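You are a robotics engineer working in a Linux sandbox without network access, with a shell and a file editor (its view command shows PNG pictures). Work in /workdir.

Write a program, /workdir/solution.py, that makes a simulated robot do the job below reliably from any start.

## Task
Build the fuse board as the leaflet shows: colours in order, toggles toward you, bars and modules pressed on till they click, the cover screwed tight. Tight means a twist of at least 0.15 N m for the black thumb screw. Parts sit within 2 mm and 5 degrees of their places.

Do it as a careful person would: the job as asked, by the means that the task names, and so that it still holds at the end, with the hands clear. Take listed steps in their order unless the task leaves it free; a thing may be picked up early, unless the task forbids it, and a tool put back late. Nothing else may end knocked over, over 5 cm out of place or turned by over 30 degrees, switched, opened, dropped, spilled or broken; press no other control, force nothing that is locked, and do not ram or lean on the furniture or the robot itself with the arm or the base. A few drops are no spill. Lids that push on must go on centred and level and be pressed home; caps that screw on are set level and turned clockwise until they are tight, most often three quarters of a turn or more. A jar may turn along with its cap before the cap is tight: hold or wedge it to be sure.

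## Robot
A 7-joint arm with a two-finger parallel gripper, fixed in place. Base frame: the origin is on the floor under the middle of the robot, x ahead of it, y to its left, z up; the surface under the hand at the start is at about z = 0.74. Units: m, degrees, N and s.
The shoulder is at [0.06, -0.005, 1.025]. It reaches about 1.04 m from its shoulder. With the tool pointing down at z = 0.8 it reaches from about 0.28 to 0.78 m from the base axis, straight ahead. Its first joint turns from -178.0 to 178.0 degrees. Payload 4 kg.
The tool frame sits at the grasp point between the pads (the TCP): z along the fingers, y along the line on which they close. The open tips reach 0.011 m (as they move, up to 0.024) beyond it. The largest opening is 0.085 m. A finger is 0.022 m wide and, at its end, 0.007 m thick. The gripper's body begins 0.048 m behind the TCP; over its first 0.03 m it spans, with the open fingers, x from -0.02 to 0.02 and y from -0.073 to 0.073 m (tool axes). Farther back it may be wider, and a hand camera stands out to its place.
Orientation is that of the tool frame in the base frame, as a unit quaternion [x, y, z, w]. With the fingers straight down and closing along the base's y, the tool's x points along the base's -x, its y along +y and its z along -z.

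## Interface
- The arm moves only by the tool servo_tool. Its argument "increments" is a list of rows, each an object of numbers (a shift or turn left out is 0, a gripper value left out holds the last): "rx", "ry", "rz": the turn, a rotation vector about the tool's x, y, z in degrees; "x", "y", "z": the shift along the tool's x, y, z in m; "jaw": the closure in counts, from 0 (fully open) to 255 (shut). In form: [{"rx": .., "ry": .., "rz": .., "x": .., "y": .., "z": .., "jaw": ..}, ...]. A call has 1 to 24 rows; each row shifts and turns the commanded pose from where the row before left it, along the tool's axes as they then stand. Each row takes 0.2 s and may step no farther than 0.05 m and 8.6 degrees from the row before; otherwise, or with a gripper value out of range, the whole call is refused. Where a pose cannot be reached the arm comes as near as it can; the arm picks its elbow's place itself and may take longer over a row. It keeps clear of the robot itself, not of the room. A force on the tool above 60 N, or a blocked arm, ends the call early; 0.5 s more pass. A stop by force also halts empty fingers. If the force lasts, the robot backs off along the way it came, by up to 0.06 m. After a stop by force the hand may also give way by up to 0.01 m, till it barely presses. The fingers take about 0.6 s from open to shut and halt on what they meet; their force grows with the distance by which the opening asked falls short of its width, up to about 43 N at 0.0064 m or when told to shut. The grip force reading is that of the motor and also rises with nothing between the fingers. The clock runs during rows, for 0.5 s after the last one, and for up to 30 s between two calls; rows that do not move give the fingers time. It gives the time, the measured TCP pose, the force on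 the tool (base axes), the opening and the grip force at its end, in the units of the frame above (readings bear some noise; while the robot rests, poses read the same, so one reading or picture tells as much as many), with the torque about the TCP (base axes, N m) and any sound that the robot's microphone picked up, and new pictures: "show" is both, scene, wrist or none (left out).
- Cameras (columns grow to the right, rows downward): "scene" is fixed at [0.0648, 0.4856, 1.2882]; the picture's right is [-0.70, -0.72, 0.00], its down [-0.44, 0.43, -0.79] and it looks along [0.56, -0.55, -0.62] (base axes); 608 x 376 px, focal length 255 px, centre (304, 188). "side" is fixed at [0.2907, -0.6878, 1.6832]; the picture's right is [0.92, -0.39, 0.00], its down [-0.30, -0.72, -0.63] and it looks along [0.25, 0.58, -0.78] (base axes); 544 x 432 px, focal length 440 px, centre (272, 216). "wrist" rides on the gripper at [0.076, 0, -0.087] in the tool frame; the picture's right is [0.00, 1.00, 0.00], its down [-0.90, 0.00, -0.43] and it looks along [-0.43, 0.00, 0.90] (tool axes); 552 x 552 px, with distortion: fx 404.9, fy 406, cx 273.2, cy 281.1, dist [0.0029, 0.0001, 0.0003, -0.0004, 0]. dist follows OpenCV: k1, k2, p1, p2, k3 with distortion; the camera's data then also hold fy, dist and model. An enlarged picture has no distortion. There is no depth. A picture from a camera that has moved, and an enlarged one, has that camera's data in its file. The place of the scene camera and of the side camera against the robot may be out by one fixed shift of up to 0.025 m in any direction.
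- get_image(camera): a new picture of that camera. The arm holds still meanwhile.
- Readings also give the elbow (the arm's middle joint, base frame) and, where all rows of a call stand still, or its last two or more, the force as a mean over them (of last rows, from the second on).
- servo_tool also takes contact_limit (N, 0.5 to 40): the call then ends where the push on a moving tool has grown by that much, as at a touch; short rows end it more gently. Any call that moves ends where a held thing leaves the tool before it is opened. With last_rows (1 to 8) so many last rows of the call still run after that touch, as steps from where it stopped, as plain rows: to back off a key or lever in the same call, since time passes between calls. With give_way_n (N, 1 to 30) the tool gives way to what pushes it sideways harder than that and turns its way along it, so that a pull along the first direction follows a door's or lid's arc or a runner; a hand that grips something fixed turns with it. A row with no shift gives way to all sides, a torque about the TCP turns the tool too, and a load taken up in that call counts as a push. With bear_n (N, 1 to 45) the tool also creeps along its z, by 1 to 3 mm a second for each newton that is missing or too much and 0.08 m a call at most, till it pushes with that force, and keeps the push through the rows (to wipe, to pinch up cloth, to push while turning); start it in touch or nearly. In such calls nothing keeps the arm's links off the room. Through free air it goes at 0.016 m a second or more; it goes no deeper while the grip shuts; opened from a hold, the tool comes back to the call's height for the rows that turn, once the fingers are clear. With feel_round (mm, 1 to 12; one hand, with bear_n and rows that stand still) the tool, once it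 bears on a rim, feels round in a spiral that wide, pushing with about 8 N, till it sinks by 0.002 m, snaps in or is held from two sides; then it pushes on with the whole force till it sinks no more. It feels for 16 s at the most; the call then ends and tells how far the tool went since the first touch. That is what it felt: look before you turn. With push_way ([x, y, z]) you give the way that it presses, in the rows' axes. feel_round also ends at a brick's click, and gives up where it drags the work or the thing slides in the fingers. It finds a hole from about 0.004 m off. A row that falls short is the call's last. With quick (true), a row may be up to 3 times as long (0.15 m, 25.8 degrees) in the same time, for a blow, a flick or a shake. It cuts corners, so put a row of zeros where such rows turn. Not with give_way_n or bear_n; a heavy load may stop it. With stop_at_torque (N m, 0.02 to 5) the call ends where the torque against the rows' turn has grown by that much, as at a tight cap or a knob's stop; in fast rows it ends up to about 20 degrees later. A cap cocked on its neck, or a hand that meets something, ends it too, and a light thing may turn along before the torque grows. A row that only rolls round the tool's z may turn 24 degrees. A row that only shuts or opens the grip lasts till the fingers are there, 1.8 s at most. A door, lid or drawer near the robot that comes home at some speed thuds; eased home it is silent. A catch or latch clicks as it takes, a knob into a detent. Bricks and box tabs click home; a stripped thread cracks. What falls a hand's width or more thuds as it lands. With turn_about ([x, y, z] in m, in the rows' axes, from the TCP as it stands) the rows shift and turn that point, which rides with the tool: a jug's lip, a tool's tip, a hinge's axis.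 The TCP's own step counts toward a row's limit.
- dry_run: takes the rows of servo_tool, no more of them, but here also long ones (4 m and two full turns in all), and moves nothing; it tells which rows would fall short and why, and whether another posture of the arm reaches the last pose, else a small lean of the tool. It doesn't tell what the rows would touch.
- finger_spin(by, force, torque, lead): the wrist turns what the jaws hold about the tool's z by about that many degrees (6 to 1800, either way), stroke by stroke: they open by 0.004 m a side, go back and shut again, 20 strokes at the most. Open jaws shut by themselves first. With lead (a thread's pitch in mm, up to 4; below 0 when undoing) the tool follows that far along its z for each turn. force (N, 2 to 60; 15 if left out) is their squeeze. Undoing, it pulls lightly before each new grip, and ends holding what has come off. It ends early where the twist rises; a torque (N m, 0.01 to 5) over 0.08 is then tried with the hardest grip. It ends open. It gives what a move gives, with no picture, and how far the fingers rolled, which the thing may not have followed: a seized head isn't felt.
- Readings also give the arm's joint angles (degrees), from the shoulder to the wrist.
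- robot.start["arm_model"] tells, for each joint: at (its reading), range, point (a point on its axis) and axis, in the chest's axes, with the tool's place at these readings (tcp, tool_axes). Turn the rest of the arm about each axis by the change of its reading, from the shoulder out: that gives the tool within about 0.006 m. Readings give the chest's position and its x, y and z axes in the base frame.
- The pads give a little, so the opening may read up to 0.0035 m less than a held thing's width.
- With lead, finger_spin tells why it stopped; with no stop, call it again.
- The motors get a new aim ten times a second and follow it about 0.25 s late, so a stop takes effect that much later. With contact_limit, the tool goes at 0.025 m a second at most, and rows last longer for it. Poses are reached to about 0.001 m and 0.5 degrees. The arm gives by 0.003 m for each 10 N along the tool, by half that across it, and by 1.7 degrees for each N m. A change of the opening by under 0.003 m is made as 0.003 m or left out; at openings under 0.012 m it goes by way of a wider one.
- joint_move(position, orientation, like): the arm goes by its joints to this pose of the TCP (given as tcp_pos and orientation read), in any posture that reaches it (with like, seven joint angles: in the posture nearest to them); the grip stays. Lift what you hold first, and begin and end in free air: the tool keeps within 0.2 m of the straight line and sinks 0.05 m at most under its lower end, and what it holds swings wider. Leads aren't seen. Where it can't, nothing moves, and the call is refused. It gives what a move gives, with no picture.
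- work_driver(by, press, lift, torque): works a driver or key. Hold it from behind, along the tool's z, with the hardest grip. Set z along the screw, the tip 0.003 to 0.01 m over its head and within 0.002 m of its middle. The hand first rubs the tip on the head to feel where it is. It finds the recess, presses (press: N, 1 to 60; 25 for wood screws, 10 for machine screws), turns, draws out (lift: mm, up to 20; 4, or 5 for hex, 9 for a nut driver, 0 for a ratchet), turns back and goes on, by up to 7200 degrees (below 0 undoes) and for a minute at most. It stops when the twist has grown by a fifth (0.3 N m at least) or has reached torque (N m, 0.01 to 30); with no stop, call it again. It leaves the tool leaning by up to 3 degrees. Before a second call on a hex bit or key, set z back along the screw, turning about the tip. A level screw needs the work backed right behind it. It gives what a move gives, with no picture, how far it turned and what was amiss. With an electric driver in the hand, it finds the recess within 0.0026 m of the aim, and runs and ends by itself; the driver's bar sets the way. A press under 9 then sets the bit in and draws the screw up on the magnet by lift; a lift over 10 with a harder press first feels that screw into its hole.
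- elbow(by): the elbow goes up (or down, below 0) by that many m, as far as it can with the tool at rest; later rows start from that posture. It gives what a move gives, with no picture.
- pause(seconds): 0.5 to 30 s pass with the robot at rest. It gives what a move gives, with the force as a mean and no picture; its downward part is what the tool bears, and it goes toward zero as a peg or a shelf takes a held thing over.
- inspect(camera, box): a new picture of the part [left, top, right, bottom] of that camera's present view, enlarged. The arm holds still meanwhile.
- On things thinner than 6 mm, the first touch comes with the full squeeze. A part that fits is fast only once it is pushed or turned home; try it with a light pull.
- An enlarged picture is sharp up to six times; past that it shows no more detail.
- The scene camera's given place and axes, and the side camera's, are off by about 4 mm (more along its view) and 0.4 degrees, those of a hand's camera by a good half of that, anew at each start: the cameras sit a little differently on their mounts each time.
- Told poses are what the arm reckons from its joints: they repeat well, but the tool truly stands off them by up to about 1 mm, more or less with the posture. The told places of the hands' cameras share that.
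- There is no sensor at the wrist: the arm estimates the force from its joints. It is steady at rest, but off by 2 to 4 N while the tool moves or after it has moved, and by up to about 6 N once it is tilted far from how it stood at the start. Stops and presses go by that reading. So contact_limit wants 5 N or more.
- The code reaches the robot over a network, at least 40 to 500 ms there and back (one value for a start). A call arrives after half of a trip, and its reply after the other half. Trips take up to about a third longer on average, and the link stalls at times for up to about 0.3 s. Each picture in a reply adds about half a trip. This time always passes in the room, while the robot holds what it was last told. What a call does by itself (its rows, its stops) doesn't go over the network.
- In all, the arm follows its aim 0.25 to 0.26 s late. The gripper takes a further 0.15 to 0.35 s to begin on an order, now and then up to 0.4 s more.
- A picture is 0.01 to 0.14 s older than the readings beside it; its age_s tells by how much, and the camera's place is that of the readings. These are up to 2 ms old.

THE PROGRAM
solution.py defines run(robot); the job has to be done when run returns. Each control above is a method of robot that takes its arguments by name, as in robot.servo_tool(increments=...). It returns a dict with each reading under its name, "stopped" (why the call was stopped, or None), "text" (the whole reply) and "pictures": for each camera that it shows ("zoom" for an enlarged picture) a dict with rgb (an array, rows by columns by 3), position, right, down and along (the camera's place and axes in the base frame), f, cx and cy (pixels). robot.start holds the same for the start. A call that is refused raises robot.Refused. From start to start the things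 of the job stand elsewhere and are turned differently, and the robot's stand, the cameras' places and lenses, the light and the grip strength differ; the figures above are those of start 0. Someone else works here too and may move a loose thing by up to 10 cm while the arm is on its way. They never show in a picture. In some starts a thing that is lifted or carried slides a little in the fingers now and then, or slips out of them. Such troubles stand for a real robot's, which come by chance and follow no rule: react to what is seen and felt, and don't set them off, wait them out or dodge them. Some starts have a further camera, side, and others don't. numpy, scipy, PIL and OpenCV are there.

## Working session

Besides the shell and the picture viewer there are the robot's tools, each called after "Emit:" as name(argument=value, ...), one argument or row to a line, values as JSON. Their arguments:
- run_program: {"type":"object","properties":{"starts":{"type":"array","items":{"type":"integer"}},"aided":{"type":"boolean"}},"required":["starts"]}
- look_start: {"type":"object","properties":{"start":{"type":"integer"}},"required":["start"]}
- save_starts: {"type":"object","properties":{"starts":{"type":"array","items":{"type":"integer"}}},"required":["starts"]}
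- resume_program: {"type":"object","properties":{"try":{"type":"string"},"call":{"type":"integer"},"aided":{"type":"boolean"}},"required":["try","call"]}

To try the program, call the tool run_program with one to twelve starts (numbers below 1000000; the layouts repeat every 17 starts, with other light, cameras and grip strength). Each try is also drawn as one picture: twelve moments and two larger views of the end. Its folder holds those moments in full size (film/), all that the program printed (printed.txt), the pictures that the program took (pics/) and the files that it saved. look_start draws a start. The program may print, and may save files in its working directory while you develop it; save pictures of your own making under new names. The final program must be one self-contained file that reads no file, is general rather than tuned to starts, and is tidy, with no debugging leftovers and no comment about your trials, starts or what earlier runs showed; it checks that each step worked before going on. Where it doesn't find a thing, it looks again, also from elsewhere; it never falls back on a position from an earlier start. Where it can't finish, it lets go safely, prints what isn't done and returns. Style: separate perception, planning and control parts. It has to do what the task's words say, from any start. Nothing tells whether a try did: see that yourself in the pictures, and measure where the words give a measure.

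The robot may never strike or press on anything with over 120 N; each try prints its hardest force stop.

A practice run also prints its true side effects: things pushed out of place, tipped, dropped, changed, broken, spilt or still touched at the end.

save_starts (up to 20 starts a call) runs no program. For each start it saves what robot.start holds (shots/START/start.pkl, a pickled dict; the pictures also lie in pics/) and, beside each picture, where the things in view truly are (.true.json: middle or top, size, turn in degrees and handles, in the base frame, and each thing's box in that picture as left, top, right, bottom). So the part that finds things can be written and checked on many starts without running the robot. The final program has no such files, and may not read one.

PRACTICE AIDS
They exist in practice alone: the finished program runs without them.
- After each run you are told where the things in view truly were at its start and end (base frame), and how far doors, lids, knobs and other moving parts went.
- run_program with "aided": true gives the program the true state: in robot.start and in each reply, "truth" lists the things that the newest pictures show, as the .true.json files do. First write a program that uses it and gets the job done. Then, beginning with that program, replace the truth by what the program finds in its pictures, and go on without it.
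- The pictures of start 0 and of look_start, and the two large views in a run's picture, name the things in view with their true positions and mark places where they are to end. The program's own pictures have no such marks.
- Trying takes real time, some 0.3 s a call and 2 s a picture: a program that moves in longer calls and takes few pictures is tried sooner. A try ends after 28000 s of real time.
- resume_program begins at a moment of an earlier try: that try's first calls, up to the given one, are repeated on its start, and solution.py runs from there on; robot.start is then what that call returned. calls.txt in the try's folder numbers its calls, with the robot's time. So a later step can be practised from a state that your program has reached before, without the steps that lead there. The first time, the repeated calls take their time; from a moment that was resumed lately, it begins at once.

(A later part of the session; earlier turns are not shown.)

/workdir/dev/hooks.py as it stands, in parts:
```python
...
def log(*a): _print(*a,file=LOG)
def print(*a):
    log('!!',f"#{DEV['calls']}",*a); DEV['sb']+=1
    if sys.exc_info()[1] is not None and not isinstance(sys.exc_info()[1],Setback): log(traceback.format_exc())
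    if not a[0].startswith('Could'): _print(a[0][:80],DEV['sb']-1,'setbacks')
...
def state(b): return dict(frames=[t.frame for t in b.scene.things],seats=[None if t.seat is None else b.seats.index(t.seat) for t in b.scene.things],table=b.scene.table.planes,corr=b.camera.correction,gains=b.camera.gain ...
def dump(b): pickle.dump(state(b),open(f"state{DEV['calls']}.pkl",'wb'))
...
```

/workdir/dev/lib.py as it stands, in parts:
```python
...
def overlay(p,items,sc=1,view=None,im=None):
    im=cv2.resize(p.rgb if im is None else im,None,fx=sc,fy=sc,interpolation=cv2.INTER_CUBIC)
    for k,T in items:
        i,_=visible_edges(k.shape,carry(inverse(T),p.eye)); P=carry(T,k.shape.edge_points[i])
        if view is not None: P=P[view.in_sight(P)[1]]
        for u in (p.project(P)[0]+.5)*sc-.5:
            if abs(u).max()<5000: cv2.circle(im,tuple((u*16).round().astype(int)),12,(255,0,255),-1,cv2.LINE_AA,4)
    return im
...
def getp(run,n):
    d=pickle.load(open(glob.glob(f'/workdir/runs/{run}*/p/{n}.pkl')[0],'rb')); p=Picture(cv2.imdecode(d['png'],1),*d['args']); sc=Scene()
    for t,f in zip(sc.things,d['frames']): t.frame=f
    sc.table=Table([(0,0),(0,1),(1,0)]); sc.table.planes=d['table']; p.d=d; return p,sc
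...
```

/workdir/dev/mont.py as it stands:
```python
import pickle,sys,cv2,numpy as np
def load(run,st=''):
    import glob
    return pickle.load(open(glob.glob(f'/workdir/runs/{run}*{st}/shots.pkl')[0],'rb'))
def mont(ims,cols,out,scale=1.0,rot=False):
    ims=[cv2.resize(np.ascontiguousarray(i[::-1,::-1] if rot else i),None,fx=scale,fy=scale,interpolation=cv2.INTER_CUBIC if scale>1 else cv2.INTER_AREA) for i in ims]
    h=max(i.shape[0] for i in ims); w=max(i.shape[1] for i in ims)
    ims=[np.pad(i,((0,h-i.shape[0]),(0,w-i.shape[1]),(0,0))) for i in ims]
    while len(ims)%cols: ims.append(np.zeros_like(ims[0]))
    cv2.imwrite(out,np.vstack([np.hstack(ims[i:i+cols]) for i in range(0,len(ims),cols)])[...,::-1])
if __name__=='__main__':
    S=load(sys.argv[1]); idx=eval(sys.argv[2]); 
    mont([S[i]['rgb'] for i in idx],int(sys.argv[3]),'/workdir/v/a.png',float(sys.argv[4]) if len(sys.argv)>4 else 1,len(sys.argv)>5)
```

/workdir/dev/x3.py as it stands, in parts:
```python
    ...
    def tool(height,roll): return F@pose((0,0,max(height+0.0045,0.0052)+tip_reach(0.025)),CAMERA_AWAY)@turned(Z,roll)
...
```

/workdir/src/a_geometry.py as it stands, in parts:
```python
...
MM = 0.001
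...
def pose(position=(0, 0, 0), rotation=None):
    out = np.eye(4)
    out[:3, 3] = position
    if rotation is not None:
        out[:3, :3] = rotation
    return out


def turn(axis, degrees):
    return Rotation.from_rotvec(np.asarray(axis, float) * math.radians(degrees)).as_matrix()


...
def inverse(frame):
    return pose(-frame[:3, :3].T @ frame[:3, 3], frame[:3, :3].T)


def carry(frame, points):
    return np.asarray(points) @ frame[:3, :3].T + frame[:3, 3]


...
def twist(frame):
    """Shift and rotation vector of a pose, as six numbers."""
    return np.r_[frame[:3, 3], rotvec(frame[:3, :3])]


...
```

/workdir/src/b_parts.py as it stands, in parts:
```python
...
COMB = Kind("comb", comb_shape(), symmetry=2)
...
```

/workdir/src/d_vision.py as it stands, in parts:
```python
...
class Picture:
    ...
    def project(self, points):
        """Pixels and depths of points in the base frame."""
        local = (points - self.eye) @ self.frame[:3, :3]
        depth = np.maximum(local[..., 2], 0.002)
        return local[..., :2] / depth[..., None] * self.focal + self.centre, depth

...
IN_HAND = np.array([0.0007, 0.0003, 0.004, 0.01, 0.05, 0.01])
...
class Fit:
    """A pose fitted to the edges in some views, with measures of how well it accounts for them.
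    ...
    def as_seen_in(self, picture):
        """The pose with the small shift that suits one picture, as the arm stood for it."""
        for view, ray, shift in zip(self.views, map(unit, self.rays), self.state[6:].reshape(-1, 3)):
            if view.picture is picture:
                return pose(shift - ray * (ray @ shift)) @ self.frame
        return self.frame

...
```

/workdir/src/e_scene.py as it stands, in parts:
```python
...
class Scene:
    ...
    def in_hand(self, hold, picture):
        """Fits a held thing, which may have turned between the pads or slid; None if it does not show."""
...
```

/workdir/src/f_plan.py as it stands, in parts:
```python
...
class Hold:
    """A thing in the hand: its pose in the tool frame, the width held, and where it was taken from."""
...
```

```bash
cd /workdir; for r in 019 020 021 022 023 024; do python dev/ins.py $r comb 2>/dev/null | paste - - | cut -c1-200 | grep comb; done; ls runs | tr '\n' ' '
```

```text
   comb #789/4 L(0.1,-0.8).54 T(0.5,-0.2,7.3) T(0.5,0,6.4) B*(0.3,-0.3,-1) felt(0.3,-0.2)	/020_start61
   comb #899/44 L(-0.4,1.2).49 T(-0.2,-0.4,1.7)	   comb #925/2 L(0.5,0.1).55 T(0.3,0.6,3.1) T(0.3,0.6,3.1) T(0.3,0.6,3.1)
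   comb #936/1 L(-0.1,0.3).54 T(-1,0.2,3.9) T(-1.1,-0,3.9) T(-1,0.1,3.8) F(0.1,-3.9,-3.1) B*(-0,-3.6,-4.5) felt(0.1,3.2)	/020_start62
   comb #1003/31 L(-1.7,1.2).36 T(-0.1,0.6,0.7)	   comb #1028/2 L(-0.2,-0.4).49 T(-0.1,0.7,1.8) B*(-0.1,0.5,0.4) felt(0.3,-0.8)
/023_start68	   comb #749/31 L(-0.5,-1.5).54 T(0,0.1,1.1)
   comb #774/0 L(0.3,0.6).56 T(-0,0.2,1.7) felt(0.2,0.3)	/023_start70
   comb #781/45 L(-0.6,0.9).51 T(-0.2,0.9,0.9)	   comb #807/2 L(-0,-0.6).55 T(0.2,0.4,8.1) T(0.3,0.4,8.1) T(0.4,-0.1,7.5)
   comb #818/4 L(-0,-0.4).56 T(-0.7,0.2,1.5) felt(-0.5,0.3)	/023_start71
   comb #782/15 L(-1,-0.4).47 T(-0,1.4,2) felt(-0.1,1.9)	/023_start72
   comb #815/28 L(-0.1,-0.6).42 T(-0.4,-0.1,1.6)	   comb #839/0 L(0,0.3).51 T(-0.3,1.2,1.6) felt(0.2,-0.6)
/023_start73	   comb #795/1 L(0.3,0.9).49 T(-0.2,0.3,1) felt(0.4,-0.1)
/023_start77	   comb #766/3 L(0,-0.3).53 T(0.3,0.6,0.9) felt(-0.6,-0.7)
/023_start81	   comb #761/46 L(0.7,0.5).46 T(0.4,-0.2,1.5)
   comb #786/6 L(0,-0.2).54 T(-0.2,0.1,7.2) T(0.1,0.1,-0) felt(-0.8,-0.1)	/023_start82
   comb #678/29 L(1,1.1).35 T(0,-0.2,0.7)	   comb #705/6 L(0.4,-0.1).57 T(0.5,0.9,1.6) felt(-0.4,-0.4)
/023_start83	   comb #725/45 L(0.2,-1.2).49 T(-0.1,0.2,1.5)
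   comb #751/2 L(-0.1,0.1).56 T(-0.2,0.4,2.4) felt(0.4,0.8)	/023_start84
   comb #657/30 L(0.3,-1).44 T(0.5,0.5,6.8) T(0.4,0.1,1.2)	   comb #688/2 L(0.2,-0.2).58 T(0.6,-0,1) felt(1.4,-0)
/024_start86	   comb #673/30 L(-0.1,1.1).47 T(-0.2,-0.7,1.3)
   comb #697/2 L(0.2,-0.2).48 T(0.2,0.6,8.5) T(0.3,0.2,8.4) T(0.2,0.4,8.5)	   comb #708/0 L(0.2,-0.1).52 T(-0.4,0.2,1.3) felt(-0,-0.2)
/024_start90	   comb #734/31 L(-0.4,0.2).35 T(0.4,0.1,1.5)
   comb #758/0 L(-0.2,-0.3).54 T(0.4,1,1.7) felt(-0.9,-1)	/024_start91
   comb #1048/45 L(1.2,-2.6).50 T(-0.2,-0,1.8)	   comb #1072/1 L(-0.4,-0.1).48 T(0,0.4,2.2) felt(-0.3,0)
/024_start92	   comb #678/3 L(0,0.9).51 T(-0.1,-0.4,8.1) T(0.8,-0.6,6.1) T(0.3,-0.5,5.3)
   comb #689/2 L(-0,0.3).51 T(-0.6,0.1,6.9) T(-0.6,0,6.9) T(-0.5,0,6.8) F(-0.3,-1.6,0.1) T(-0.3,-1.6,0.1) felt(-0.5,1.4)	/024_start93
   comb #680/0 L(-0.1,0.2).56 T(-0,-0.1,4.3)	/024_start94
   comb #912/4 L(0.5,0.8).48 T(0.3,-0,2) felt(-0.1,0.5)	/024_start95
   comb #850/44 L(-0,-0.5).57 T(0,0.1,1.5)	   comb #875/3 L(0.1,0.5).53 T(0.3,0.4,7.7) T(0.3,0.2,7.7) T(0.3,0,7.7)
   comb #886/4 L(-0.2,0.3).55 T(-0.6,0.2,8.5) T(-0.2,-0.2,6.8) T(-0.2,-0.1,6.7) F(-0.4,-0.1,1) T(-0.4,-0.1,1) felt(-0.3,0.7)	/024_start96
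   comb #833/44 L(-1.1,-0.2).49 T(-0.2,0.1,0.7)	   comb #878/1 L(0.1,0.4).51 T(-0.1,0.3,0.7) felt(0,-0.1)
/024_start97	   comb #847/33 L(-1.3,-0.4).60 T(0.7,1.3,2.6) T(0.6,16.9,17) B*(0.9,16.5,15.9)
/024_start98	   comb #683/45 L(-1,1.3).52 T(0.3,-0.1,1.2)
   comb #707/4 L(0.3,0).55 T(-0.4,-0.3,5.8) T(-0.3,-0.3,5.8) T(-0.4,-0.4,5.7)	   comb #718/4 L(-0,-0.1).56 T(-1.3,0,5.5) T(-0.9,0.4,5.5) T(-1,0.4,5.4) F(-1.7,-2.4,-1.8) T(-1.7,-2.4,-1.8)
002_start0 003_start4 004_start0 005_start0 006_start0 006_start1 007_start3 008_start0 008_start15 008_start4 009_start17 009_start18 009_start19 009_start20 009_start21 009_start22 009_start23 009_start24 009_start25 010_start26 010_start27 010_start28 010_start29 010_start30 010_start31 010_start32 010_start33 011_start25 012_start25 013_start25 014_start25 015_start25 016_start25 017_start25 018_start25 019_start35 019_start36 019_start38 019_start39 019_start40 019_start42 019_start46 019_start48 020_start53 020_start58 020_start61 020_start62 020_start64 020_start66 021_start53 022_start53 023_start68 023_start70 023_start71 023_start72 023_start73 023_start77 023_start81 023_start82 023_start83 023_start84 024_start86 024_start90 024_start91 024_start92 024_start93 024_start94 024_start95 024_start96 024_start97 024_start98 
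```

```bash
cd /workdir; for s in 93 97 98; do echo "--- $s"; awk '/^== .*comb/{p=1} /^== .*cover/{p=0} p' runs/024_start$s/log.txt | cut -c1-190 | awk '/line_up/{q=1} q' | grep -v -e ' se[0-9]*  \[' | head -42; done
```

```text
--- 93
 line_up lean0 sight0.32 agr0.41 sup0.56 case [509.8 -19.5 -90.1] doubt0.4
   #681 1365s se1 cont=8.0 [452.3 -29.1 858.3] e1.7/0.1 rel[ 0.7  0.1 16. ] F [ 1.7 -2.3 -0.7] w30.1   
   #682 1366s se1 cont=8.0 [452.3 -29.2 856.2] e2.2/0.3 rel[ 0.8  0.1 13.9] F [ 1.4 -2.7 -0.7] w30.1   
   #683 1367s se1 cont=8.0 [451.8 -28.1 854.1] e1.9/0.3 rel[-0.3 -0.4 11.8] F [ 2.2 -2.  -0.6] w30.1   
   #684 1368s se1 cont=8.0 [452.6 -28.7 852. ] e1.9/0.4 rel[0.3 0.4 9.7] F [ 1.7 -2.2 -0.8] w30.1   
   #685 1370s se5 cont=7 [452.1 -28.4 846.6] e7.9/0.4 rel[-0.  -0.1  4.3] F [ 2.7 -1.3 -0.5] w30.1  TOUCH 
   #693 1378s se5 bear=2 [453.6 -28.4 846.2] e0.5/0.3 rel[-0.   1.4  3.9] F [ 3.9 -1.3  2. ] w30.1   
 glance 696 False sight0.82 agr0.66 sup0.57 sight0.32 agr0.41 sup0.56
 refine comb [698, 700] [454.7 -28.4 805.7  89.9  -0.   -0. ] -> None
 refine comb [698, 700, 702, 704] [454.7 -28.4 805.7  89.9  -0.   -0. ] -> None
!! #704 Could not fit the comb yet: it is not where it was.
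 review [707, 710, 712] [('comb', array([ 438.6,  -29.9,  782.1,   91.1,   -0.2, -171.1]))]
 refine comb [714, 716] [ 438.6  -29.9  782.1   91.1   -0.2 -171.1] -> [ 438.9  -29.8  782.4   91.1   -0.3 -178.3] sight2.0 agr0.78 new0.72 sup0.65 mk1.00
 glance 716 False sight1.72 agr0.69 sup0.46 sight2.00 agr0.78 sup0.65
 blocker None
 refine comb [719, 721] [ 438.9  -29.8  782.4   91.1   -0.3 -178.3] -> [ 438.8  -29.8  782.3   91.1   -0.4 -178.1] sight2.0 agr0.78 new0.73 sup0.65 mk1.00
!! #721 Could not fit the comb yet: the hand cannot get at the comb.
 refine comb [724, 726] [ 438.8  -29.8  782.3   91.1   -0.4 -178.1] -> [ 438.9  -29.8  782.3   91.1   -0.3 -177.9] sight2.0 agr0.78 new0.72 sup0.65 mk1.00
 glance 726 False sight2.00 agr0.78 sup0.65 sight2.00 agr0.78 sup0.65
 blocker None
 refine comb [728, 730] [ 438.9  -29.8  782.3   91.1   -0.3 -177.9] -> [ 438.9  -29.7  782.3   91.1   -0.5 -177.7] sight2.0 agr0.78 new0.72 sup0.66 mk1.00
!! #730 Could not fit the comb yet: the hand cannot get at the comb.
 refine comb [733, 735] [ 438.9  -29.7  782.3   91.1   -0.5 -177.7] -> [ 438.9  -29.7  782.5   91.1   -0.4 -178. ] sight2.0 agr0.79 new0.73 sup0.65 mk1.00
 glance 735 False sight2.00 agr0.78 sup0.66 sight2.00 agr0.79 sup0.65
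 blocker None
 refine comb [737, 739] [ 438.9  -29.7  782.5   91.1   -0.4 -178. ] -> [ 438.9  -29.8  782.4   91.1   -0.5 -178. ] sight2.0 agr0.79 new0.74 sup0.66 mk1.00
!! #739 Could not fit the comb yet: the hand cannot get at the comb.
 refine comb [742, 744] [ 438.9  -29.8  782.4   91.1   -0.5 -178. ] -> [ 438.9  -29.8  782.4   91.1   -0.4 -177.9] sight2.0 agr0.78 new0.73 sup0.66 mk1.00
 glance 744 False sight2.00 agr0.79 sup0.66 sight2.00 agr0.78 sup0.66
 blocker None
 refine comb [746, 748] [ 438.9  -29.8  782.4   91.1   -0.4 -177.9] -> [ 439.   -29.7  782.5   91.1   -0.5 -178.4] sight2.0 agr0.78 new0.73 sup0.65 mk1.00
!! #748 Could not fit the comb yet: the hand cannot get at the comb.
 refine comb [751, 753] [ 439.   -29.7  782.5   91.1   -0.5 -178.4] -> [ 438.9  -29.8  782.6   91.1   -0.4 -178. ] sight2.0 agr0.78 new0.72 sup0.66 mk1.00
 glance 753 False sight2.00 agr0.78 sup0.65 sight2.00 agr0.78 sup0.66
 blocker None
 refine comb [755, 757] [ 438.9  -29.8  782.6   91.1   -0.4 -178. ] -> [ 438.9  -29.9  782.3   91.1   -0.7 -177.5] sight2.0 agr0.77 new0.71 sup0.67 mk1.00
!! #757 Could not fit the comb yet: the hand cannot get at the comb.
 refine comb [760, 762] [ 438.9  -29.9  782.3   91.1   -0.7 -177.5] -> [ 438.9  -29.9  782.4   91.1   -0.4 -177.8] sight2.0 agr0.78 new0.72 sup0.65 mk1.00
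 glance 762 False sight2.00 agr0.77 sup0.67 sight2.00 agr0.78 sup0.65
 blocker None
 refine comb [764, 766] [ 438.9  -29.9  782.4   91.1   -0.4 -177.8] -> [ 438.9  -29.7  782.6   91.1   -0.6 -178. ] sight2.0 agr0.77 new0.70 sup0.66 mk1.00
!! #766 Could not fit the comb yet: the hand cannot get at the comb.
--- 97
 line_up lean33 sight0.28 agr0.44 sup0.60 case [ 510.5 -129.6  -90. ] doubt0.4
   #848 1937s se1 cont=8.0 [ 435.  -138.2  854.4] e1.3/0.1 rel[-0.6 -0.  19.8] F [ 0.2  0.2 -0.7] w30.0   
   #849 1938s se1 cont=8.0 [ 435.  -139.4  850.3] e0.5/0.2 rel[ 0.6 -0.  15.7] F [ 0.7  0.9 -0.1] w30.0   
   #850 1939s se1 cont=8.0 [ 435.1 -139.3  848.1] e1.2/0.2 rel[ 0.5  0.1 13.5] F [0.4 0.9 1.2] w30.0   
   #851 1940s se1 cont=8.0 [ 434.9 -138.2  844.6] e1.4/0.2 rel[-0.6 -0.1 10. ] F [-1.5  0.9  0.8] w30.0   
   #852 1942s se5 cont=7 [ 436.4 -139.5  837.2] e8.9/0.4 rel[0.7 1.3 2.6] F [ 1.6 -0.2  1.6] w30.0  TOUCH 
   #859 1951s se5 bear=2 [ 436.6 -139.2  835.4] e0.7/1.1 rel[0.4 1.5 0.8] F [ 3.5 -1.4  2.3] w30.0   
 glance 864 False sight0.76 agr0.70 sup0.63 sight0.28 agr0.44 sup0.60
 refine comb [866, 868] [ 455.5 -138.6  805.2  -90.     0.     0. ] -> [ 454.1 -138.8  806.7  -89.8   -0.     3.2] sight1.9 agr0.81 new0.78 sup0.64 mk1.00
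 glance 868 False sight1.88 agr0.77 sup0.46 sight0.52 agr0.56 sup0.45
   #870 1976s se9 cont=7 [ 451.9 -139.4  851.6] e10.8/0.3 rel[ 0.6 16.9 17. ] F [0.6 0.6 0.4] w0.0  TOUCH 
   #871 1979s se8 bear=36 [ 451.5 -139.7  850.5] e1.2/0.2 rel[ 0.9 16.5 15.9] F [-8.9  3.5 36.3] w0.0   {'heard': 'snap'}
   #872 1980s se3 bear=2 [ 451.7 -139.8  850.7] e0.3/0.2 rel[ 1.  16.7 16.1] F [0.8 0.2 0.6] w0.0   
 refine comb [876, 878] [ 454.1 -138.8  806.7  -89.8   -0.     3.2] -> None
 refine comb [876, 878, 881, 883] [ 454.1 -138.8  806.7  -89.8   -0.     3.2] -> None
!! #883 Could not fit the comb yet: it is not where it was.
 review [886, 888, 890] [('comb', array([ 454.9, -139.8,  805.4,   90.3,   -0.6,    1.1]))]
 refine comb [892, 895] [ 454.9 -139.8  805.4   90.3   -0.6    1.1] -> None
 refine comb [892, 895, 897, 899] [ 454.9 -139.8  805.4   90.3   -0.6    1.1] -> [ 455.6 -137.5  806.7   90.1   -0.2    0.4] sight3.8 agr0.87 new0.83 sup0.68 mk1.00
 glance 899 True sight3.83 agr0.87 sup0.68 sight1.84 agr0.67 sup0.47
--- 98
 line_up lean45 sight0.44 agr0.60 sup0.52 case [603.1 290.9 -90.1] doubt0.5
   #684 1297s se1 cont=8.0 [495.7 347.1 800.5] e1.1/0.3 rel[-0.3 -0.8 16.2] F [1.8 0.6 0.5] w30.1   
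   #685 1298s se1 cont=8.0 [497.1 346.1 797.2] e0.6/0.1 rel[ 0.7  0.6 12.9] F [0.9 0.9 0.2] w30.1   
   #686 1299s se1 cont=8.0 [496.6 347.7 795.1] e0.7/0.2 rel[-0.9  0.1 10.8] F [ 0.7  1.3 -0.3] w30.1   
   #687 1300s se1 cont=8.0 [496.2 346.1 792.2] e0.7/0.3 rel[ 0.7 -0.3  7.9] F [0.9 2.2 1. ] w30.1   
   #688 1301s se5 cont=7 [496.4 346.5 785.5] e6.2/0.2 rel[ 0.3 -0.1  1.2] F [2.6 0.2 1.7] w30.1  TOUCH 
   #689 1303s se5 bear=2 [496.5 346.4 785.6] e0.1/0.1 rel[ 0.4 -0.   1.3] F [2.5 0.4 1.5] w30.1   
 refine comb [694, 696] [517.2 347.  758.4  89.9  -0.   -0. ] -> [516.5 345.9 758.6  89.6  -0.4  -3. ] sight1.9 agr0.82 new0.78 sup0.59 mk1.00
 pick comb [  0.    5.2  33.1 -90.    0.  180. ] w30 c1.1 lean3
 last_look 698 [ 0.6  1.  -0.1] sight1.00 agr0.73 sup0.70
   #699 1322s se2 cont=12 [509.  346.9 816.3] e1.0/0.0  F [0.6 0.8 1. ] w46.1   
   #700 1324s se4 cont=8.0 [509.5 346.6 804.3] e0.2/0.0  F [-0.2  0.6  2.2] w46.1   
   #701 1325s se4 cont=8.0 [510.1 346.4 791.5] e0.3/0.0  F [ 0.  -1.1  1.1] w46.1   
   #703 1329s se7 cont=20 [510.4 346.3 821.9] e0.4/0.0  F [-0.6 -0.8 -0.4] w30.1   
 hold 704 [ 1.1 -0.4  1.2  0.2 -4.8  0.2] sup0.64 agr0.69
 hold 707 [-0.6 -0.2  0.6  0.2  0.4  0.1] sup0.65 agr0.67
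 adjust [0.3 0.  0.1 0.1] gain0.64 err0.5
 line_up lean4 sight0.34 agr0.48 sup0.55 case [500.1 -31.2 -90.3] doubt0.4
   #708 1339s se1 cont=8.0 [438.5 -40.5 859.3] e1.1/0.4 rel[ 0.1 -0.5 18.3] F [-1.5 -0.4 -0.3] w30.1   
   #709 1340s se1 cont=8.0 [439.1 -40.  857.3] e1.6/0.4 rel[-0.4  0.1 16.3] F [-0.7  0.1 -0.2] w30.1   
   #710 1341s se1 cont=8.0 [439.5 -40.1 853.7] e1.3/0.6 rel[-0.3  0.5 12.7] F [-0.3  0.3 -0.2] w30.1   
   #711 1342s se1 cont=8.0 [438.4 -40.4 850.6] e1.5/0.4 rel[-0.  -0.6  9.6] F [ 0.4 -0.5  0.5] w30.1   
   #712 1343s se5 cont=7 [438.7 -40.  846.8] e11.8/0.4 rel[-0.4 -0.3  5.8] F [ 0.4 -1.3  0.7] w30.1  TOUCH 
   #713 1344s se4 cont=11 [438.7 -40.1 846.8] e10.7/0.0 rel[-0.3 -0.3  5.8] F [-0.1 -1.   0.6] w30.1  TOUCH 
   #714 1346s se4 cont=15 [438.6 -40.  846.7] e10.6/0.0 rel[-0.4 -0.4  5.7] F [ 0.4 -0.5  0.8] w30.1  TOUCH 
   #715 1347s se3 bear=2 [438.7 -40.2 846.7] e0.2/0.1 rel[-0.2 -0.3  5.7] F [-0.7  1.3  3.3] w30.1   
 hold 718 [-0.2  0.   0.3  0.2 -0.   0.1] sup0.67 agr0.69
 adjust [-0.  -0.1  0.1  0.1] gain0.68 err0.5
 line_up lean4 sight0.33 agr0.47 sup0.56 case [500.1 -31.2 -90.2] doubt0.4
   #719 1352s se1 cont=8.0 [439.8 -39.6 858.5] e0.8/0.5 rel[-0.8  0.6 17.1] F [ 0.2 -0.6  0. ] w30.1   
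   #720 1352s se1 cont=8.0 [438.6 -40.  856.1] e0.9/0.2 rel[-0.4 -0.6 14.7] F [-0.7 -1.   0.4] w30.1   
   #721 1353s se1 cont=8.0 [439.7 -39.8 853.7] e1.1/0.2 rel[-0.6  0.5 12.3] F [0.1 0.1 0.5] w30.1   
   #722 1354s se1 cont=8.0 [439.5 -38.8 851.2] e0.5/0.3 rel[-1.6  0.2  9.8] F [ 0.8  0.3 -0.3] w30.1   
   #723 1356s se5 cont=7 [439.3 -39.1 846.9] e10.2/0.4 rel[-1.3  0.   5.5] F [1.1 0.2 0.7] w30.1  TOUCH 
   #724 1357s se4 cont=11 [439.6 -39.5 846.9] e10.5/0.3 rel[-0.9  0.4  5.5] F [ 0.7 -0.1  0.5] w30.1  TOUCH 
   #725 1358s se4 cont=15 [439.7 -39.4 846.8] e10.4/0.1 rel[-1.   0.4  5.4] F [0.3 0.1 0.9] w30.1  TOUCH 
   #726 1365s se8 bear=9 feel=3 [436.9 -38.7 839.6] e7.7/0.9 rel[-1.7 -2.4 -1.8] F [-0.6 -2.   2. ] w30.1  STOP:stopped in row 8: it sank and bears again, or is held from two sides; the comm
   #727 1366s se2 cont=7 [436.9 -38.7 839.6] e3.2/0.0 rel[-1.7 -2.4 -1.8] F [ 0.1 -2.1  0.6] w30.1  TOUCH 
   #733 1372s se5 bear=2 [437.  -39.3 838.4] e0.2/0.2 rel[-1.1 -2.3 -3. ] F [-0.9 -1.7  2.8] w30.1   
 glance 736 True sight0.79 agr0.64 sup0.77 sight0.33 agr0.45 sup0.60
```

```bash
cd /workdir; awk '/^== .*comb/{p=1} /^== .*cover/{p=0} p' runs/024_start93/log.txt | cut -c1-190 | head -48; for s in runs/023* runs/024*; do echo "$s $(awk '/^== .*comb/{p=1} /^== .*cover/{p=0} p' $s/log.txt | grep -e '^ pick' -e '^ hold' | sed -e 's/ pick comb/\nP/' -e 's/sup/s/' -e 's/agr.*//' -e 's/ hold//' | tr -s ' ' | tr '\n' ' ' | sed 's/P/\n   P/g' | tail -1)"; done | cut -c1-330
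```

```text
== 19 fit the comb call 665 t 1327.2 cpu 86 pics 164
   #666 1334s se23  [526.1 328.3 880. ] e0.9/0.1  F [ 2.  -2.8 -3.7] w84.8 q[ 21  44 -12  76  -7  60 -82]  
   #668 1339s se22  [482.3 383.6 870.6] e0.8/0.2  F [ 2.  -2.6 -1.2] w84.8 q[ 49  52 -14  67  36  78 -33]  
 refine comb [667, 669] [518.7 347.2 761.5  89.6   1.   -0.5] -> [518.2 347.3 757.6  90.   -0.3   0.4] sight2.0 agr0.84 new0.82 sup0.70 mk1.00
 pick comb [  0.    5.2  33.1 -90.    0.  180. ] w30 c1.1 lean0
   #670 1344s se12  [513.6 346.8 826.3] e0.6/0.1  F [ 1.6 -0.2 -1.7] w46.1 q[ 27  49 -19  76  16  58 -48]  
 last_look 671 [-0.5  0.3 -0.1] sight1.00 agr0.75 sup0.60
   #672 1347s se2 cont=12 [513.6 347.6 817. ] e0.8/0.2  F [ 0.9 -1.7  0.7] w46.1   
   #673 1349s se4 cont=8.0 [512.2 347.1 803.6] e0.2/0.2  F [ 1.4 -1.5  1.5] w46.1   
   #674 1350s se4 cont=8.0 [512.6 347.4 790.1] e0.5/0.3  F [ 2.2 -0.7  1.2] w46.1   
   #675 1352s se1  [512.8 347.3 790.5] e0.2/0.2  F [ 1.9 -1.1 -0.5] w30.1 q[ 28  52 -18  77  17  53 -50]  
   #676 1354s se7 cont=20 [513.3 347.1 820.7] e0.7/0.2  F [ 1.3 -0.9 -4. ] w30.1   
 hold 677 [-2.2  0.   3.2  0.1 -0.6 -0.2] sup0.62 agr0.70
!! #677 Could not fit the comb yet: it slid in the fingers.
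   #678 1361s se24  [452.8 -29.1 894.5] e1.7/0.4  F [ 2.  -1.7 -0.7] w30.1 q[-21  24 -22 109  11  48  -7]  
   #679 1362s se4  [452.  -29.  861.2] e1.6/0.4  F [ 0.9 -2.8 -1.2] w30.1 q[-19  27 -20 112  13  43  -9]  
 hold 680 [-0.5 -0.   0.4 -0.1  0.5 -0. ] sup0.57 agr0.66
 adjust [-0.1  0.2  0.1  0.2] gain0.64 err0.5
 line_up lean0 sight0.32 agr0.41 sup0.56 case [509.8 -19.5 -90.1] doubt0.4
   #681 1365s se1 cont=8.0 [452.3 -29.1 858.3] e1.7/0.1 rel[ 0.7  0.1 16. ] F [ 1.7 -2.3 -0.7] w30.1   
   #682 1366s se1 cont=8.0 [452.3 -29.2 856.2] e2.2/0.3 rel[ 0.8  0.1 13.9] F [ 1.4 -2.7 -0.7] w30.1   
   #683 1367s se1 cont=8.0 [451.8 -28.1 854.1] e1.9/0.3 rel[-0.3 -0.4 11.8] F [ 2.2 -2.  -0.6] w30.1   
   #684 1368s se1 cont=8.0 [452.6 -28.7 852. ] e1.9/0.4 rel[0.3 0.4 9.7] F [ 1.7 -2.2 -0.8] w30.1   
   #685 1370s se5 cont=7 [452.1 -28.4 846.6] e7.9/0.4 rel[-0.  -0.1  4.3] F [ 2.7 -1.3 -0.5] w30.1  TOUCH 
   #686 1371s se1  [452.2 -28.5 846.6] e2.0/0.1 rel[ 0.1 -0.   4.3] F [ 1.8 -1.4  3.6] w30.1 q[-18  29 -19 113  14  40 -10]  
   #687 1372s se1  [452.3 -28.5 846.6] e4.0/0.1 rel[0.1 0.1 4.3] F [ 0.7 -1.4  8.1] w30.1 q[-18  29 -19 113  14  40 -10]  
   #688 1373s se1  [452.3 -28.5 846.6] e6.0/0.1 rel[0.1 0.1 4.3] F [-0.5 -1.4 12.7] w30.1 q[-18  29 -19 113  14  40 -10]  
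   #689 1374s se1  [452.4 -28.5 846.5] e7.9/0.1 rel[0.1 0.2 4.2] F [-1.7 -1.3 17.2] w30.1 q[-18  29 -19 113  14  40 -10]  
   #690 1374s se1  [452.9 -28.3 846.2] e9.6/0.4 rel[-0.1  0.7  3.9] F [-2.5 -1.7 21. ] w30.1 q[-18  29 -19 113  14  40 -10]  
   #691 1376s se1  [454.  -28.4 846.1] e11.7/0.3 rel[-0.   1.8  3.8] F [-2.4 -1.9 24. ] w30.1 q[-18  29 -19 113  14  40 -10]  
   #692 1376s se1  [454.1 -28.4 846.1] e13.7/0.3 rel[-0.   1.9  3.8] F [-3.7 -1.8 27.2] w30.1 q[-18  29 -19 113  14  40 -10]  
   #693 1378s se5 bear=2 [453.6 -28.4 846.2] e0.5/0.3 rel[-0.   1.4  3.9] F [ 3.9 -1.3  2. ] w30.1   
   #694 1380s se1  [452.3 -27.9 844.1] e2.5/0.0 rel[-0.5  0.1  1.8] F [ 4.3 -1.   0.2] w46.1 q[-18  29 -19 113  14  40 -10]  
   #695 1381s se4  [453.  -28.  879.2] e2.1/0.1 rel[-0.4  0.8 36.9] F [ 2.3 -0.8 -2.7] w46.1 q[-19  26 -20 110  12  46  -8]  
 glance 696 False sight0.82 agr0.66 sup0.57 sight0.32 agr0.41 sup0.56
   #697 1385s se14  [424.1 -59.1 918.5] e0.9/0.3 rel[ 30.7 -28.1  76.2] F [ 2.1 -2.1 -4.5] w84.8 q[-44  18 -20 118 -24  44 -10]  
   #699 1391s se22  [421.3   2.9 917.7] e1.3/0.2 rel[-31.3 -31.   75.4] F [ 2.7 -3.1 -2.2] w84.8 q[ -2  16 -26 124  45  47 -11]  
 refine comb [698, 700] [454.7 -28.4 805.7  89.9  -0.   -0. ] -> None
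   #701 1396s se17  [423.2 -35.3 922.3] e1.2/0.3 rel[  6.9 -29.   80. ] F [ 1.9 -0.9 -0.3] w84.8 q[-53  12 -52 128  20  26 111]  
   #703 1399s se11  [ 409.9 -107.   883.9] e1.2/0.2 rel[ 78.7 -42.2  41.6] F [ 4.2  0.  -1.2] w84.8 q[-99  65 -75 120  18  37 154]  
 refine comb [698, 700, 702, 704] [454.7 -28.4 805.7  89.9  -0.   -0. ] -> None
!! #704 Could not fit the comb yet: it is not where it was.
   #705 1402s se8  [ 409.8 -107.1  904.7] e1.3/0.2 rel[ 78.8 -42.3  62.4] F [ 1.1 -1.4 -2.7] w84.8 q[-100   63  -77  119   17   39  153]  
   #706 1406s se14  [421.8  32.5 961.7] e1.5/0.2 rel[-60.9 -30.5 119.4] F [ 1.5 -0.9 -0.7] w84.8 q[-24  18 -52 112  33  61  78]  
   #708 1412s se24  [428.  -77.2 957.1] e1.8/0.3 rel[ 48.8 -24.1 114.8] F [ 2.8 -1.1 -0.9] w84.8 q[-47  15 -28 111 -10  52  13]  
   #709 1414s se8  [ 423.3 -110.5  954.8] e1.9/0.3 rel[ 82.1 -28.8 112.5] F [ 0.7  0.4 -1.1] w84.8 q[-51  17 -19 111 -21  55  -8]  
   #711 1418s se15  [525.2 -27.9 961.6] e1.5/0.3 rel[ -0.6  73.  119.3] F [ 0.7 -0.9 -0.3] w84.8 q[-15  38 -23  72  14  87 -11]  
 review [707, 710, 712] [('comb', array([ 438.6,  -29.9,  782.1,   91.1,   -0.2, -171.1]))]
runs/023_start68    P [ 0. -4.8 33.1 90. 0. 180. ] w30 c1.1 lean3  771 [-0.1 0. -0.5 -0.2 0.5 0. ] s0.57   774 [ 0.1 -0. -0.3 -0. 0.1 -0. ] s0.56  
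runs/023_start70    P [ 0. -4.8 33.1 90. 0. 180. ] w30 c1.1 lean2  803 [ 0.3 -0.2 0.5 -0. -0.3 0.3] s0.60   807 [ 0.5 -0. -0.3 -0. -1.9 0. ] s0.56   818 [ 0.6 0.2 -0.2 0.3 -1.6 -0. ] s0.61  
runs/023_start71    P [ 0. -16.7 30.3 -90. 15. 180. ] w30 c2.5 lean50  776 [ 0.8 0.1 0.1 -0.1 0.3 -0.3] s0.67   782 [ 0.1 0. 0.4 0. -0.8 0. ] s0.59  
runs/023_start72    P [ 0. 5.2 33.1 -90. 0. 180. ] w30 c1.1 lean3  836 [ 0.4 0. 1.4 -0.1 0. 0. ] s0.57   839 [ 0.4 -0.1 -0.4 -0. -0.3 0. ] s0.53  
runs/023_start73    P [ 0. 5.2 33.1 -90. 0. 180. ] w30 c1.1 lean2  792 [ 0.7 0. -0.6 0. -0.8 -0.1] s0.56   795 [ 0.3 -0. -0.2 -0. -0.2 -0. ] s0.50  
runs/023_start77    P [ 0. 5.2 33.1 -90. 0. 180. ] w30 c1.1 lean1  762 [ 0.1 0.2 0.8 -0.3 -0.7 -0.2] s0.57   766 [ 0.6 0.2 -0.1 0.1 -2. -0.1] s0.67  
runs/023_start81    P [ 0. 5.2 33.1 -90. 0. 180. ] w30 c1.1 lean3  783 [ 4.1 -0.1 1.3 -0. -9.6 -0.3] s0.66   786 [-1.3 -0.2 -0.9 -0.2 3.5 -0. ] s0.57  
runs/023_start82    P [ 0. 5.2 33.1 -90. 0. 180. ] w30 c1.1 lean2  699 [ 0.6 0.2 -0.4 -0.2 -0.5 -0.2] s0.58   702 [ 2.8 0.2 -0.2 0. -6.5 -0.1] s0.52   705 [-0.2 0.2 -0.4 -0. 1.4 0.1] s0.63  
runs/023_start83    P [ 0. -4.8 33.1 90. 0. 180. ] w30 c1.1 lean2  746 [ 0.4 -0. -0.2 0. -0.1 0.1] s0.56   749 [ 2.5 0. 0.1 0. -6.2 -0. ] s0.61   751 [-1.4 0.1 -0.9 0. 4. -0. ] s0.71  
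runs/023_start84    P [ 0. -4.8 33.1 90. 0. 180. ] w30 c1.1 lean1  685 [ 0.6 0.1 0.2 -0.1 -2.3 0.1] s0.55   688 [ 0.1 0. 0.1 -0. -0.2 -0.1] s0.61  
runs/024_start86    P [ 0. 5.2 33.1 -90. 0. 180. ] w30 c1.1 lean3  694 [ 0.5 0.1 0.4 -0.2 -0.3 0. ] s0.58   697 [ 0.7 0. -0.6 -0. -2.1 -0. ] s0.57   708 [-0.6 -0.1 0.2 0.2 2.4 -0.2] s0.53  
runs/024_start90    P [ 0. 5.2 33.1 -90. 0. 180. ] w30 c1.1 lean3  755 [-0. 0.1 0.2 -0.2 0.3 0.1] s0.53   758 [ 0.3 -0. -0.2 0. -0.3 -0. ] s0.52  
runs/024_start91    P [ 0. -4.8 33.1 90. 0. 180. ] w30 c1.1 lean3  1069 [ 0.1 0. -0.4 -0.1 0.9 0.1] s0.56   1072 [ 0.7 0. -0.5 0.1 -2. -0.1] s0.55  
runs/024_start92    P [ 0. 5.2 33.1 -90. 0. 180. ] w30 c1.1 lean0  675 [ 1. -0.1 -0.6 0.1 -2.5 -0.1] s0.61   678 [ 0.2 0.1 -0.3 -0.2 -0.2 -0.2] s0.51   689 [-0.8 0.1 0.2 0.6 0.9 -0.5] s0.57  
runs/024_start93    P [ 0. 5.2 33.1 -90. 0. 180. ] w30 c1.1 lean0  677 [-2.2 0. 3.2 0.1 -0.6 -0.2] s0.62   680 [-0.5 -0. 0.4 -0.1 0.5 -0. ] s0.57  
runs/024_start94    P [ 0. 5.2 33.1 -90. 0. 180. ] w30 c1.1 lean0  908 [ 1.3 0. -0.6 -0.1 -2.4 0.2] s0.59   912 [ 0.8 0.2 -0.7 0.2 -1.6 -0.2] s0.54  
runs/024_start95    P [ 0. 5.2 33.1 -90. 0. 180. ] w30 c1.1 lean0  871 [ 0.6 -0.2 -0.5 -0.2 -1.1 0.6] s0.59   875 [ 0.8 -0. -0.5 -0. -2.2 0. ] s0.58   886 [ 0.5 0.3 -0.4 0.2 -0.7 -0.1] s0.62  
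runs/024_start96    P [ 0. 5.2 33.1 -90. 0. 180. ] w30 c1.1 lean4  876 [ 0.6 -0. 0.2 0.1 -0.8 0. ] s0.60   878 [ 0.1 0. -0.1 0. -0.3 0. ] s0.55  
runs/024_start97    P [ 0. -19.3 31.2 -90. 30. 180. ] w30 c2.5 lean62  844 [-1. 0.1 -0.5 0.2 0.6 0.1] s0.70   847 [-0.9 0. -0.7 0. 1.8 -0. ] s0.63  
runs/024_start98    P [ 0. 5.2 33.1 -90. 0. 180. ] w30 c1.1 lean3  704 [ 1.1 -0.4 1.2 0.2 -4.8 0.2] s0.64   707 [-0.6 -0.2 0.6 0.2 0.4 0.1] s0.65   718 [-0.2 0. 0.3 0.2 -0. 0.1] s0.67  
```

```bash
cd /workdir; cat dev/show.py; cat > dev/t_comb.py <<'E'
exec(open('/workdir/dev/lib.py').read())
run,n=sys.argv[1],int(sys.argv[2])
p,sc=getp(run,n); i,fr,w=p.d['hold']; t=sc.things[i]
h=Hold(t,fr,w); t.frame=p.tool@fr
def six(T): t=twist(T); return np.r_[t[:3]*1000,np.degrees(t[3:])].round(1)
kind,views=t.kind,sc.views([p],t)
down=-p.tool[2,:3]; pads=p.tool@pose(h.pivot,turn(Y,math.degrees(math.atan2(down[0],down[2]))))
f0=Fit(kind,p.tool@h.frame,views,IN_HAND,pads); f1=sc.in_hand(h,p)
for f in (f0,f1): print(six(inverse(p.tool)@f.as_seen_in(p)@inverse(fr)),'sup%.2f agr%.2f new%.2f score%.2f'%(f.support,f.agreement,f.news,f.score),f.state[6:]*1000)
ims=[overlay(p,[(kind,T)],1.5,views[0]) for T in (p.tool@fr,f0.as_seen_in(p),f1.as_seen_in(p))]
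H=ims[0].shape[0]
cv2.imwrite('v/a.png',np.vstack([i[H//3:2*H//3] for i in ims])[...,::-1])
E
python dev/t_comb.py 024_start93 677
```

```text
exec(open('/workdir/dev/lib.py').read())
# show.py run n,n,n [cols] [scale] [o]
ims=[]
for n in sys.argv[2].split(','):
    p,sc=getp(sys.argv[1],n)
    im=overlay(p,[(t.kind,t.frame) for t in sc.others()],1,sc.views([p])[0]) if len(sys.argv)>5 else p.rgb.copy()
    cv2.putText(im,n,(5,25),0,0.8,(255,0,0),2); ims.append(im)
mont(ims,int(sys.argv[3]) if len(sys.argv)>3 else 3,'/workdir/v/a.png',float(sys.argv[4]) if len(sys.argv)>4 else 0.7)
[ 1.2  0.1 -0.4 -0.3 -3.1 -0.2] sup0.54 agr0.69 new0.66 score2.92 [ 0.15 -0.11  0.19]
[-2.2  0.   3.2  0.1 -0.6 -0.2] sup0.62 agr0.70 new0.67 score3.11 [-0.34  0.01 -0.46]
```

View /workdir/v/a.png

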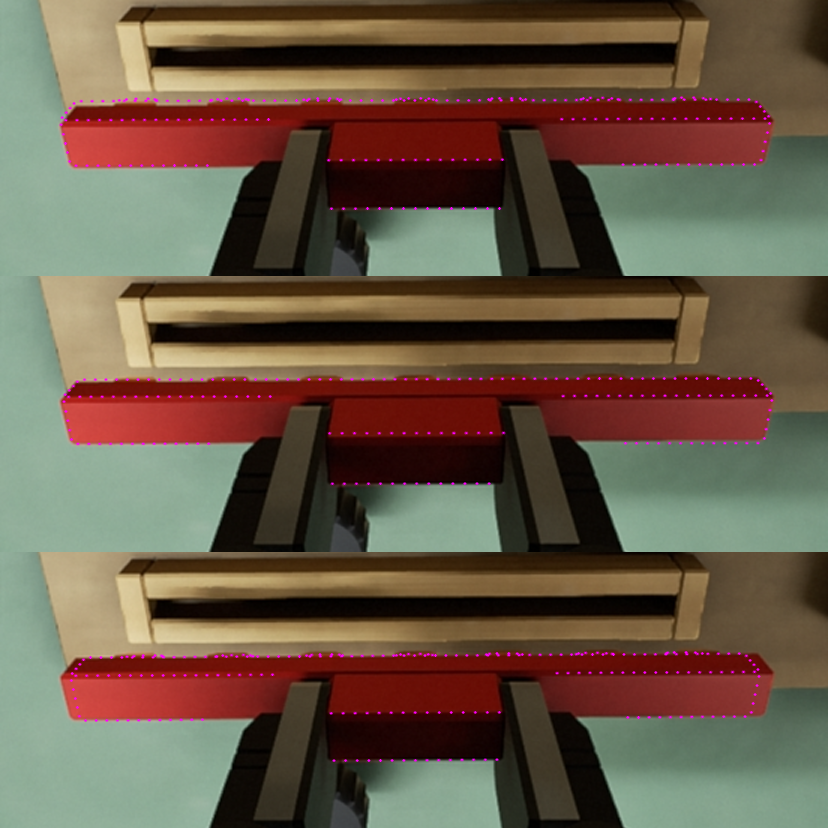

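```bash
cd /workdir; cat > dev/t_comb2.py <<'E'
exec(open('/workdir/dev/lib.py').read())
import re
sets=[]
for d in sorted(glob.glob('/workdir/runs/02[34]*')):
    for l in open(d+'/log.txt'):
        m=re.match(r' refine comb \[(.*?)\].*-> \[(.*?)\].*sup(\S+)',l)
        if m and float(m[3])>0.55:
            v=np.array(m[2].split(),float); sets.append((d.split('/')[-1],eval('['+m[1]+']'),v))
seen=set(); out=[]
for r,ns,v in sets:
    key=(r,round(v[0]/20),round(v[5]/20))
    if key in seen: continue
    seen.add(key); out.append((r,ns,v)); print(r,ns,v)
pickle.dump(out,open('/tmp/combsets.pkl','wb'))
ims=[]
for r,ns,v in out[:1]+out[3:5]:
    T=pose(v[:3]/1000,Rotation.from_euler('ZYX',v[3:],degrees=True).as_matrix())
    ps=[getp(r,n)[0] for n in ns]; sc=getp(r,ns[0])[1]
    f=Fit(COMB,T,sc.views(ps,sc.comb))
    for p in ps[:2]:
        im=overlay(p,[(COMB,f.as_seen_in(p))],2.5); u=(p.project(carry(f.frame,(-30,0,3)*np.ones(3)*MM))[0]*2.5).astype(int)
        im=np.pad(im,((300,300),(300,300),(0,0))); ims.append(im[u[1]+50:u[1]+550,u[0]+50:u[0]+550].copy())
mont(ims,3,'/workdir/v/a.png',1)
E
python dev/t_comb2.py
```

```text
023_start68 [645, 647] [391.6 184.3 744.4   7.7  -0.1  91.7]
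023_start68 [666, 668] [ 360.  -440.4  744.6  -40.    -0.2   91.9]
023_start68 [707, 709] [ 354.6 -522.2  744.6  -60.     0.   -93.6]
023_start68 [760, 763] [566.8 299.  757.9 -90.1   0.   -2.7]
023_start70 [767, 769] [398.4 358.2 744.5  57.4   0.1  92. ]
023_start70 [792, 795] [516.5 346.3 759.  -89.7  -0.   -2.1]
023_start71 [746, 748] [470.1 189.  743.7 -89.3  -0.3 -64.8]
023_start71 [761, 763] [468.9 190.  743.3 -89.4  -0.1 -64.2]
023_start72 [780, 783] [444.7 304.  749.8 -23.6  -4.7 -91.5]
023_start72 [801, 803] [ 314.4  440.3  744.3 -100.2    0.   -91.8]
023_start72 [826, 828] [517.4 298.1 758.2  90.2  -0.4   2.7]
023_start73 [669, 671] [438.5 275.2 752.  -90.1  -0.1 120.4]
023_start73 [696, 698] [320.2  -6.5 743.9  -0.1  -0.  -93. ]
023_start77 [752, 754] [515.9 348.9 759.4  89.5  -0.7   1.2]
023_start81 [736, 738] [398.8 341.5 744.9 -78.3  -0.  -92.1]
023_start81 [746, 748] [399.3 341.8 744.5 101.7  -0.1  91.7]
023_start81 [772, 775] [517.8 350.  759.5  90.2   0.2  -2.7]
023_start82 [646, 648] [402.7 269.4 743.3  98.   -0.  -92. ]
023_start82 [665, 667] [ 316.1  245.9  743.5 -139.9   -0.   -92.9]
023_start82 [689, 691] [468.2 198.7 757.6  89.1  -0.8   1.5]
023_start83 [710, 712] [390.8 202.2 743.4 -46.7   0.1 -91.6]
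023_start83 [736, 738] [465.7 349.  758.1 -90.1  -0.1  -2. ]
023_start84 [643, 645] [ 449.1  312.5  744.9 -143.9    0.1  -91.8]
024_start86 [623, 625] [427.7 258.4 744.7  46.    0.1  93.4]
024_start86 [630, 632, 634, 636] [466.8 292.2 744.7  46.    0.1  91.8]
024_start86 [659, 661] [517.8 481.5 744.7  60.5   0.  -91.8]
024_start86 [684, 686] [557.3 246.6 758.8  85.2  -0.3   2.5]
024_start90 [28, 30] [438.9 276.2 753.4 -90.3   0.2 119.5]
024_start90 [720, 722] [319.1  15.2 744.   -3.7   0.  -91.8]
024_start90 [745, 747] [469.  398.4 758.7  90.5  -0.2   2.6]
024_start91 [1034, 1036] [501.9 266.  749.3  28.7  -4.8 -94.9]
024_start91 [1059, 1061] [567.6 298.1 758.7 -89.9   0.2  -2.7]
024_start92 [665, 667] [562.3 326.3 757.6  89.2  -0.3   0. ]
024_start93 [667, 669] [518.2 347.3 757.6  90.   -0.3   0.4]
024_start93 [714, 716] [ 438.9  -29.8  782.4   91.1   -0.3 -178.3]
024_start94 [898, 900] [519.  348.3 757.6  89.9  -0.3  -0. ]
024_start95 [795, 798] [324.  154.1 744.9 144.4  -0.2 -91.6]
024_start95 [816, 818] [ 343.6 -114.3  745.3   18.1   -0.   -93.1]
024_start95 [861, 863] [468.8 248.3 757.5  89.9  -0.1   0.4]
024_start96 [779, 781] [420.9 151.6 744.8 110.7  -0.1  92.1]
024_start96 [798, 800] [437.4 157.  744.9 -75.9   0.   92.9]
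024_start96 [818, 820] [ 364.6 -436.1  745.1  -39.9   -0.    93.3]
024_start96 [844, 848] [569.4 297.5 759.1  90.2   0.1   2.3]
024_start96 [866, 868] [577.  204.8 770.1  90.3   3.5   1.2]
024_start97 [812, 815] [377.5 165.3 744.1  44.7  -0.  -93. ]
024_start97 [834, 836] [ 313.5 -439.9  743.8  -79.8    0.1  -91.7]
024_start97 [866, 868] [ 454.1 -138.8  806.7  -89.8   -0.     3.2]
024_start98 [668, 670] [398.8 340.4 744.1 101.6   0.1  92. ]
024_start98 [694, 696] [516.5 345.9 758.6  89.6  -0.4  -3. ]
```

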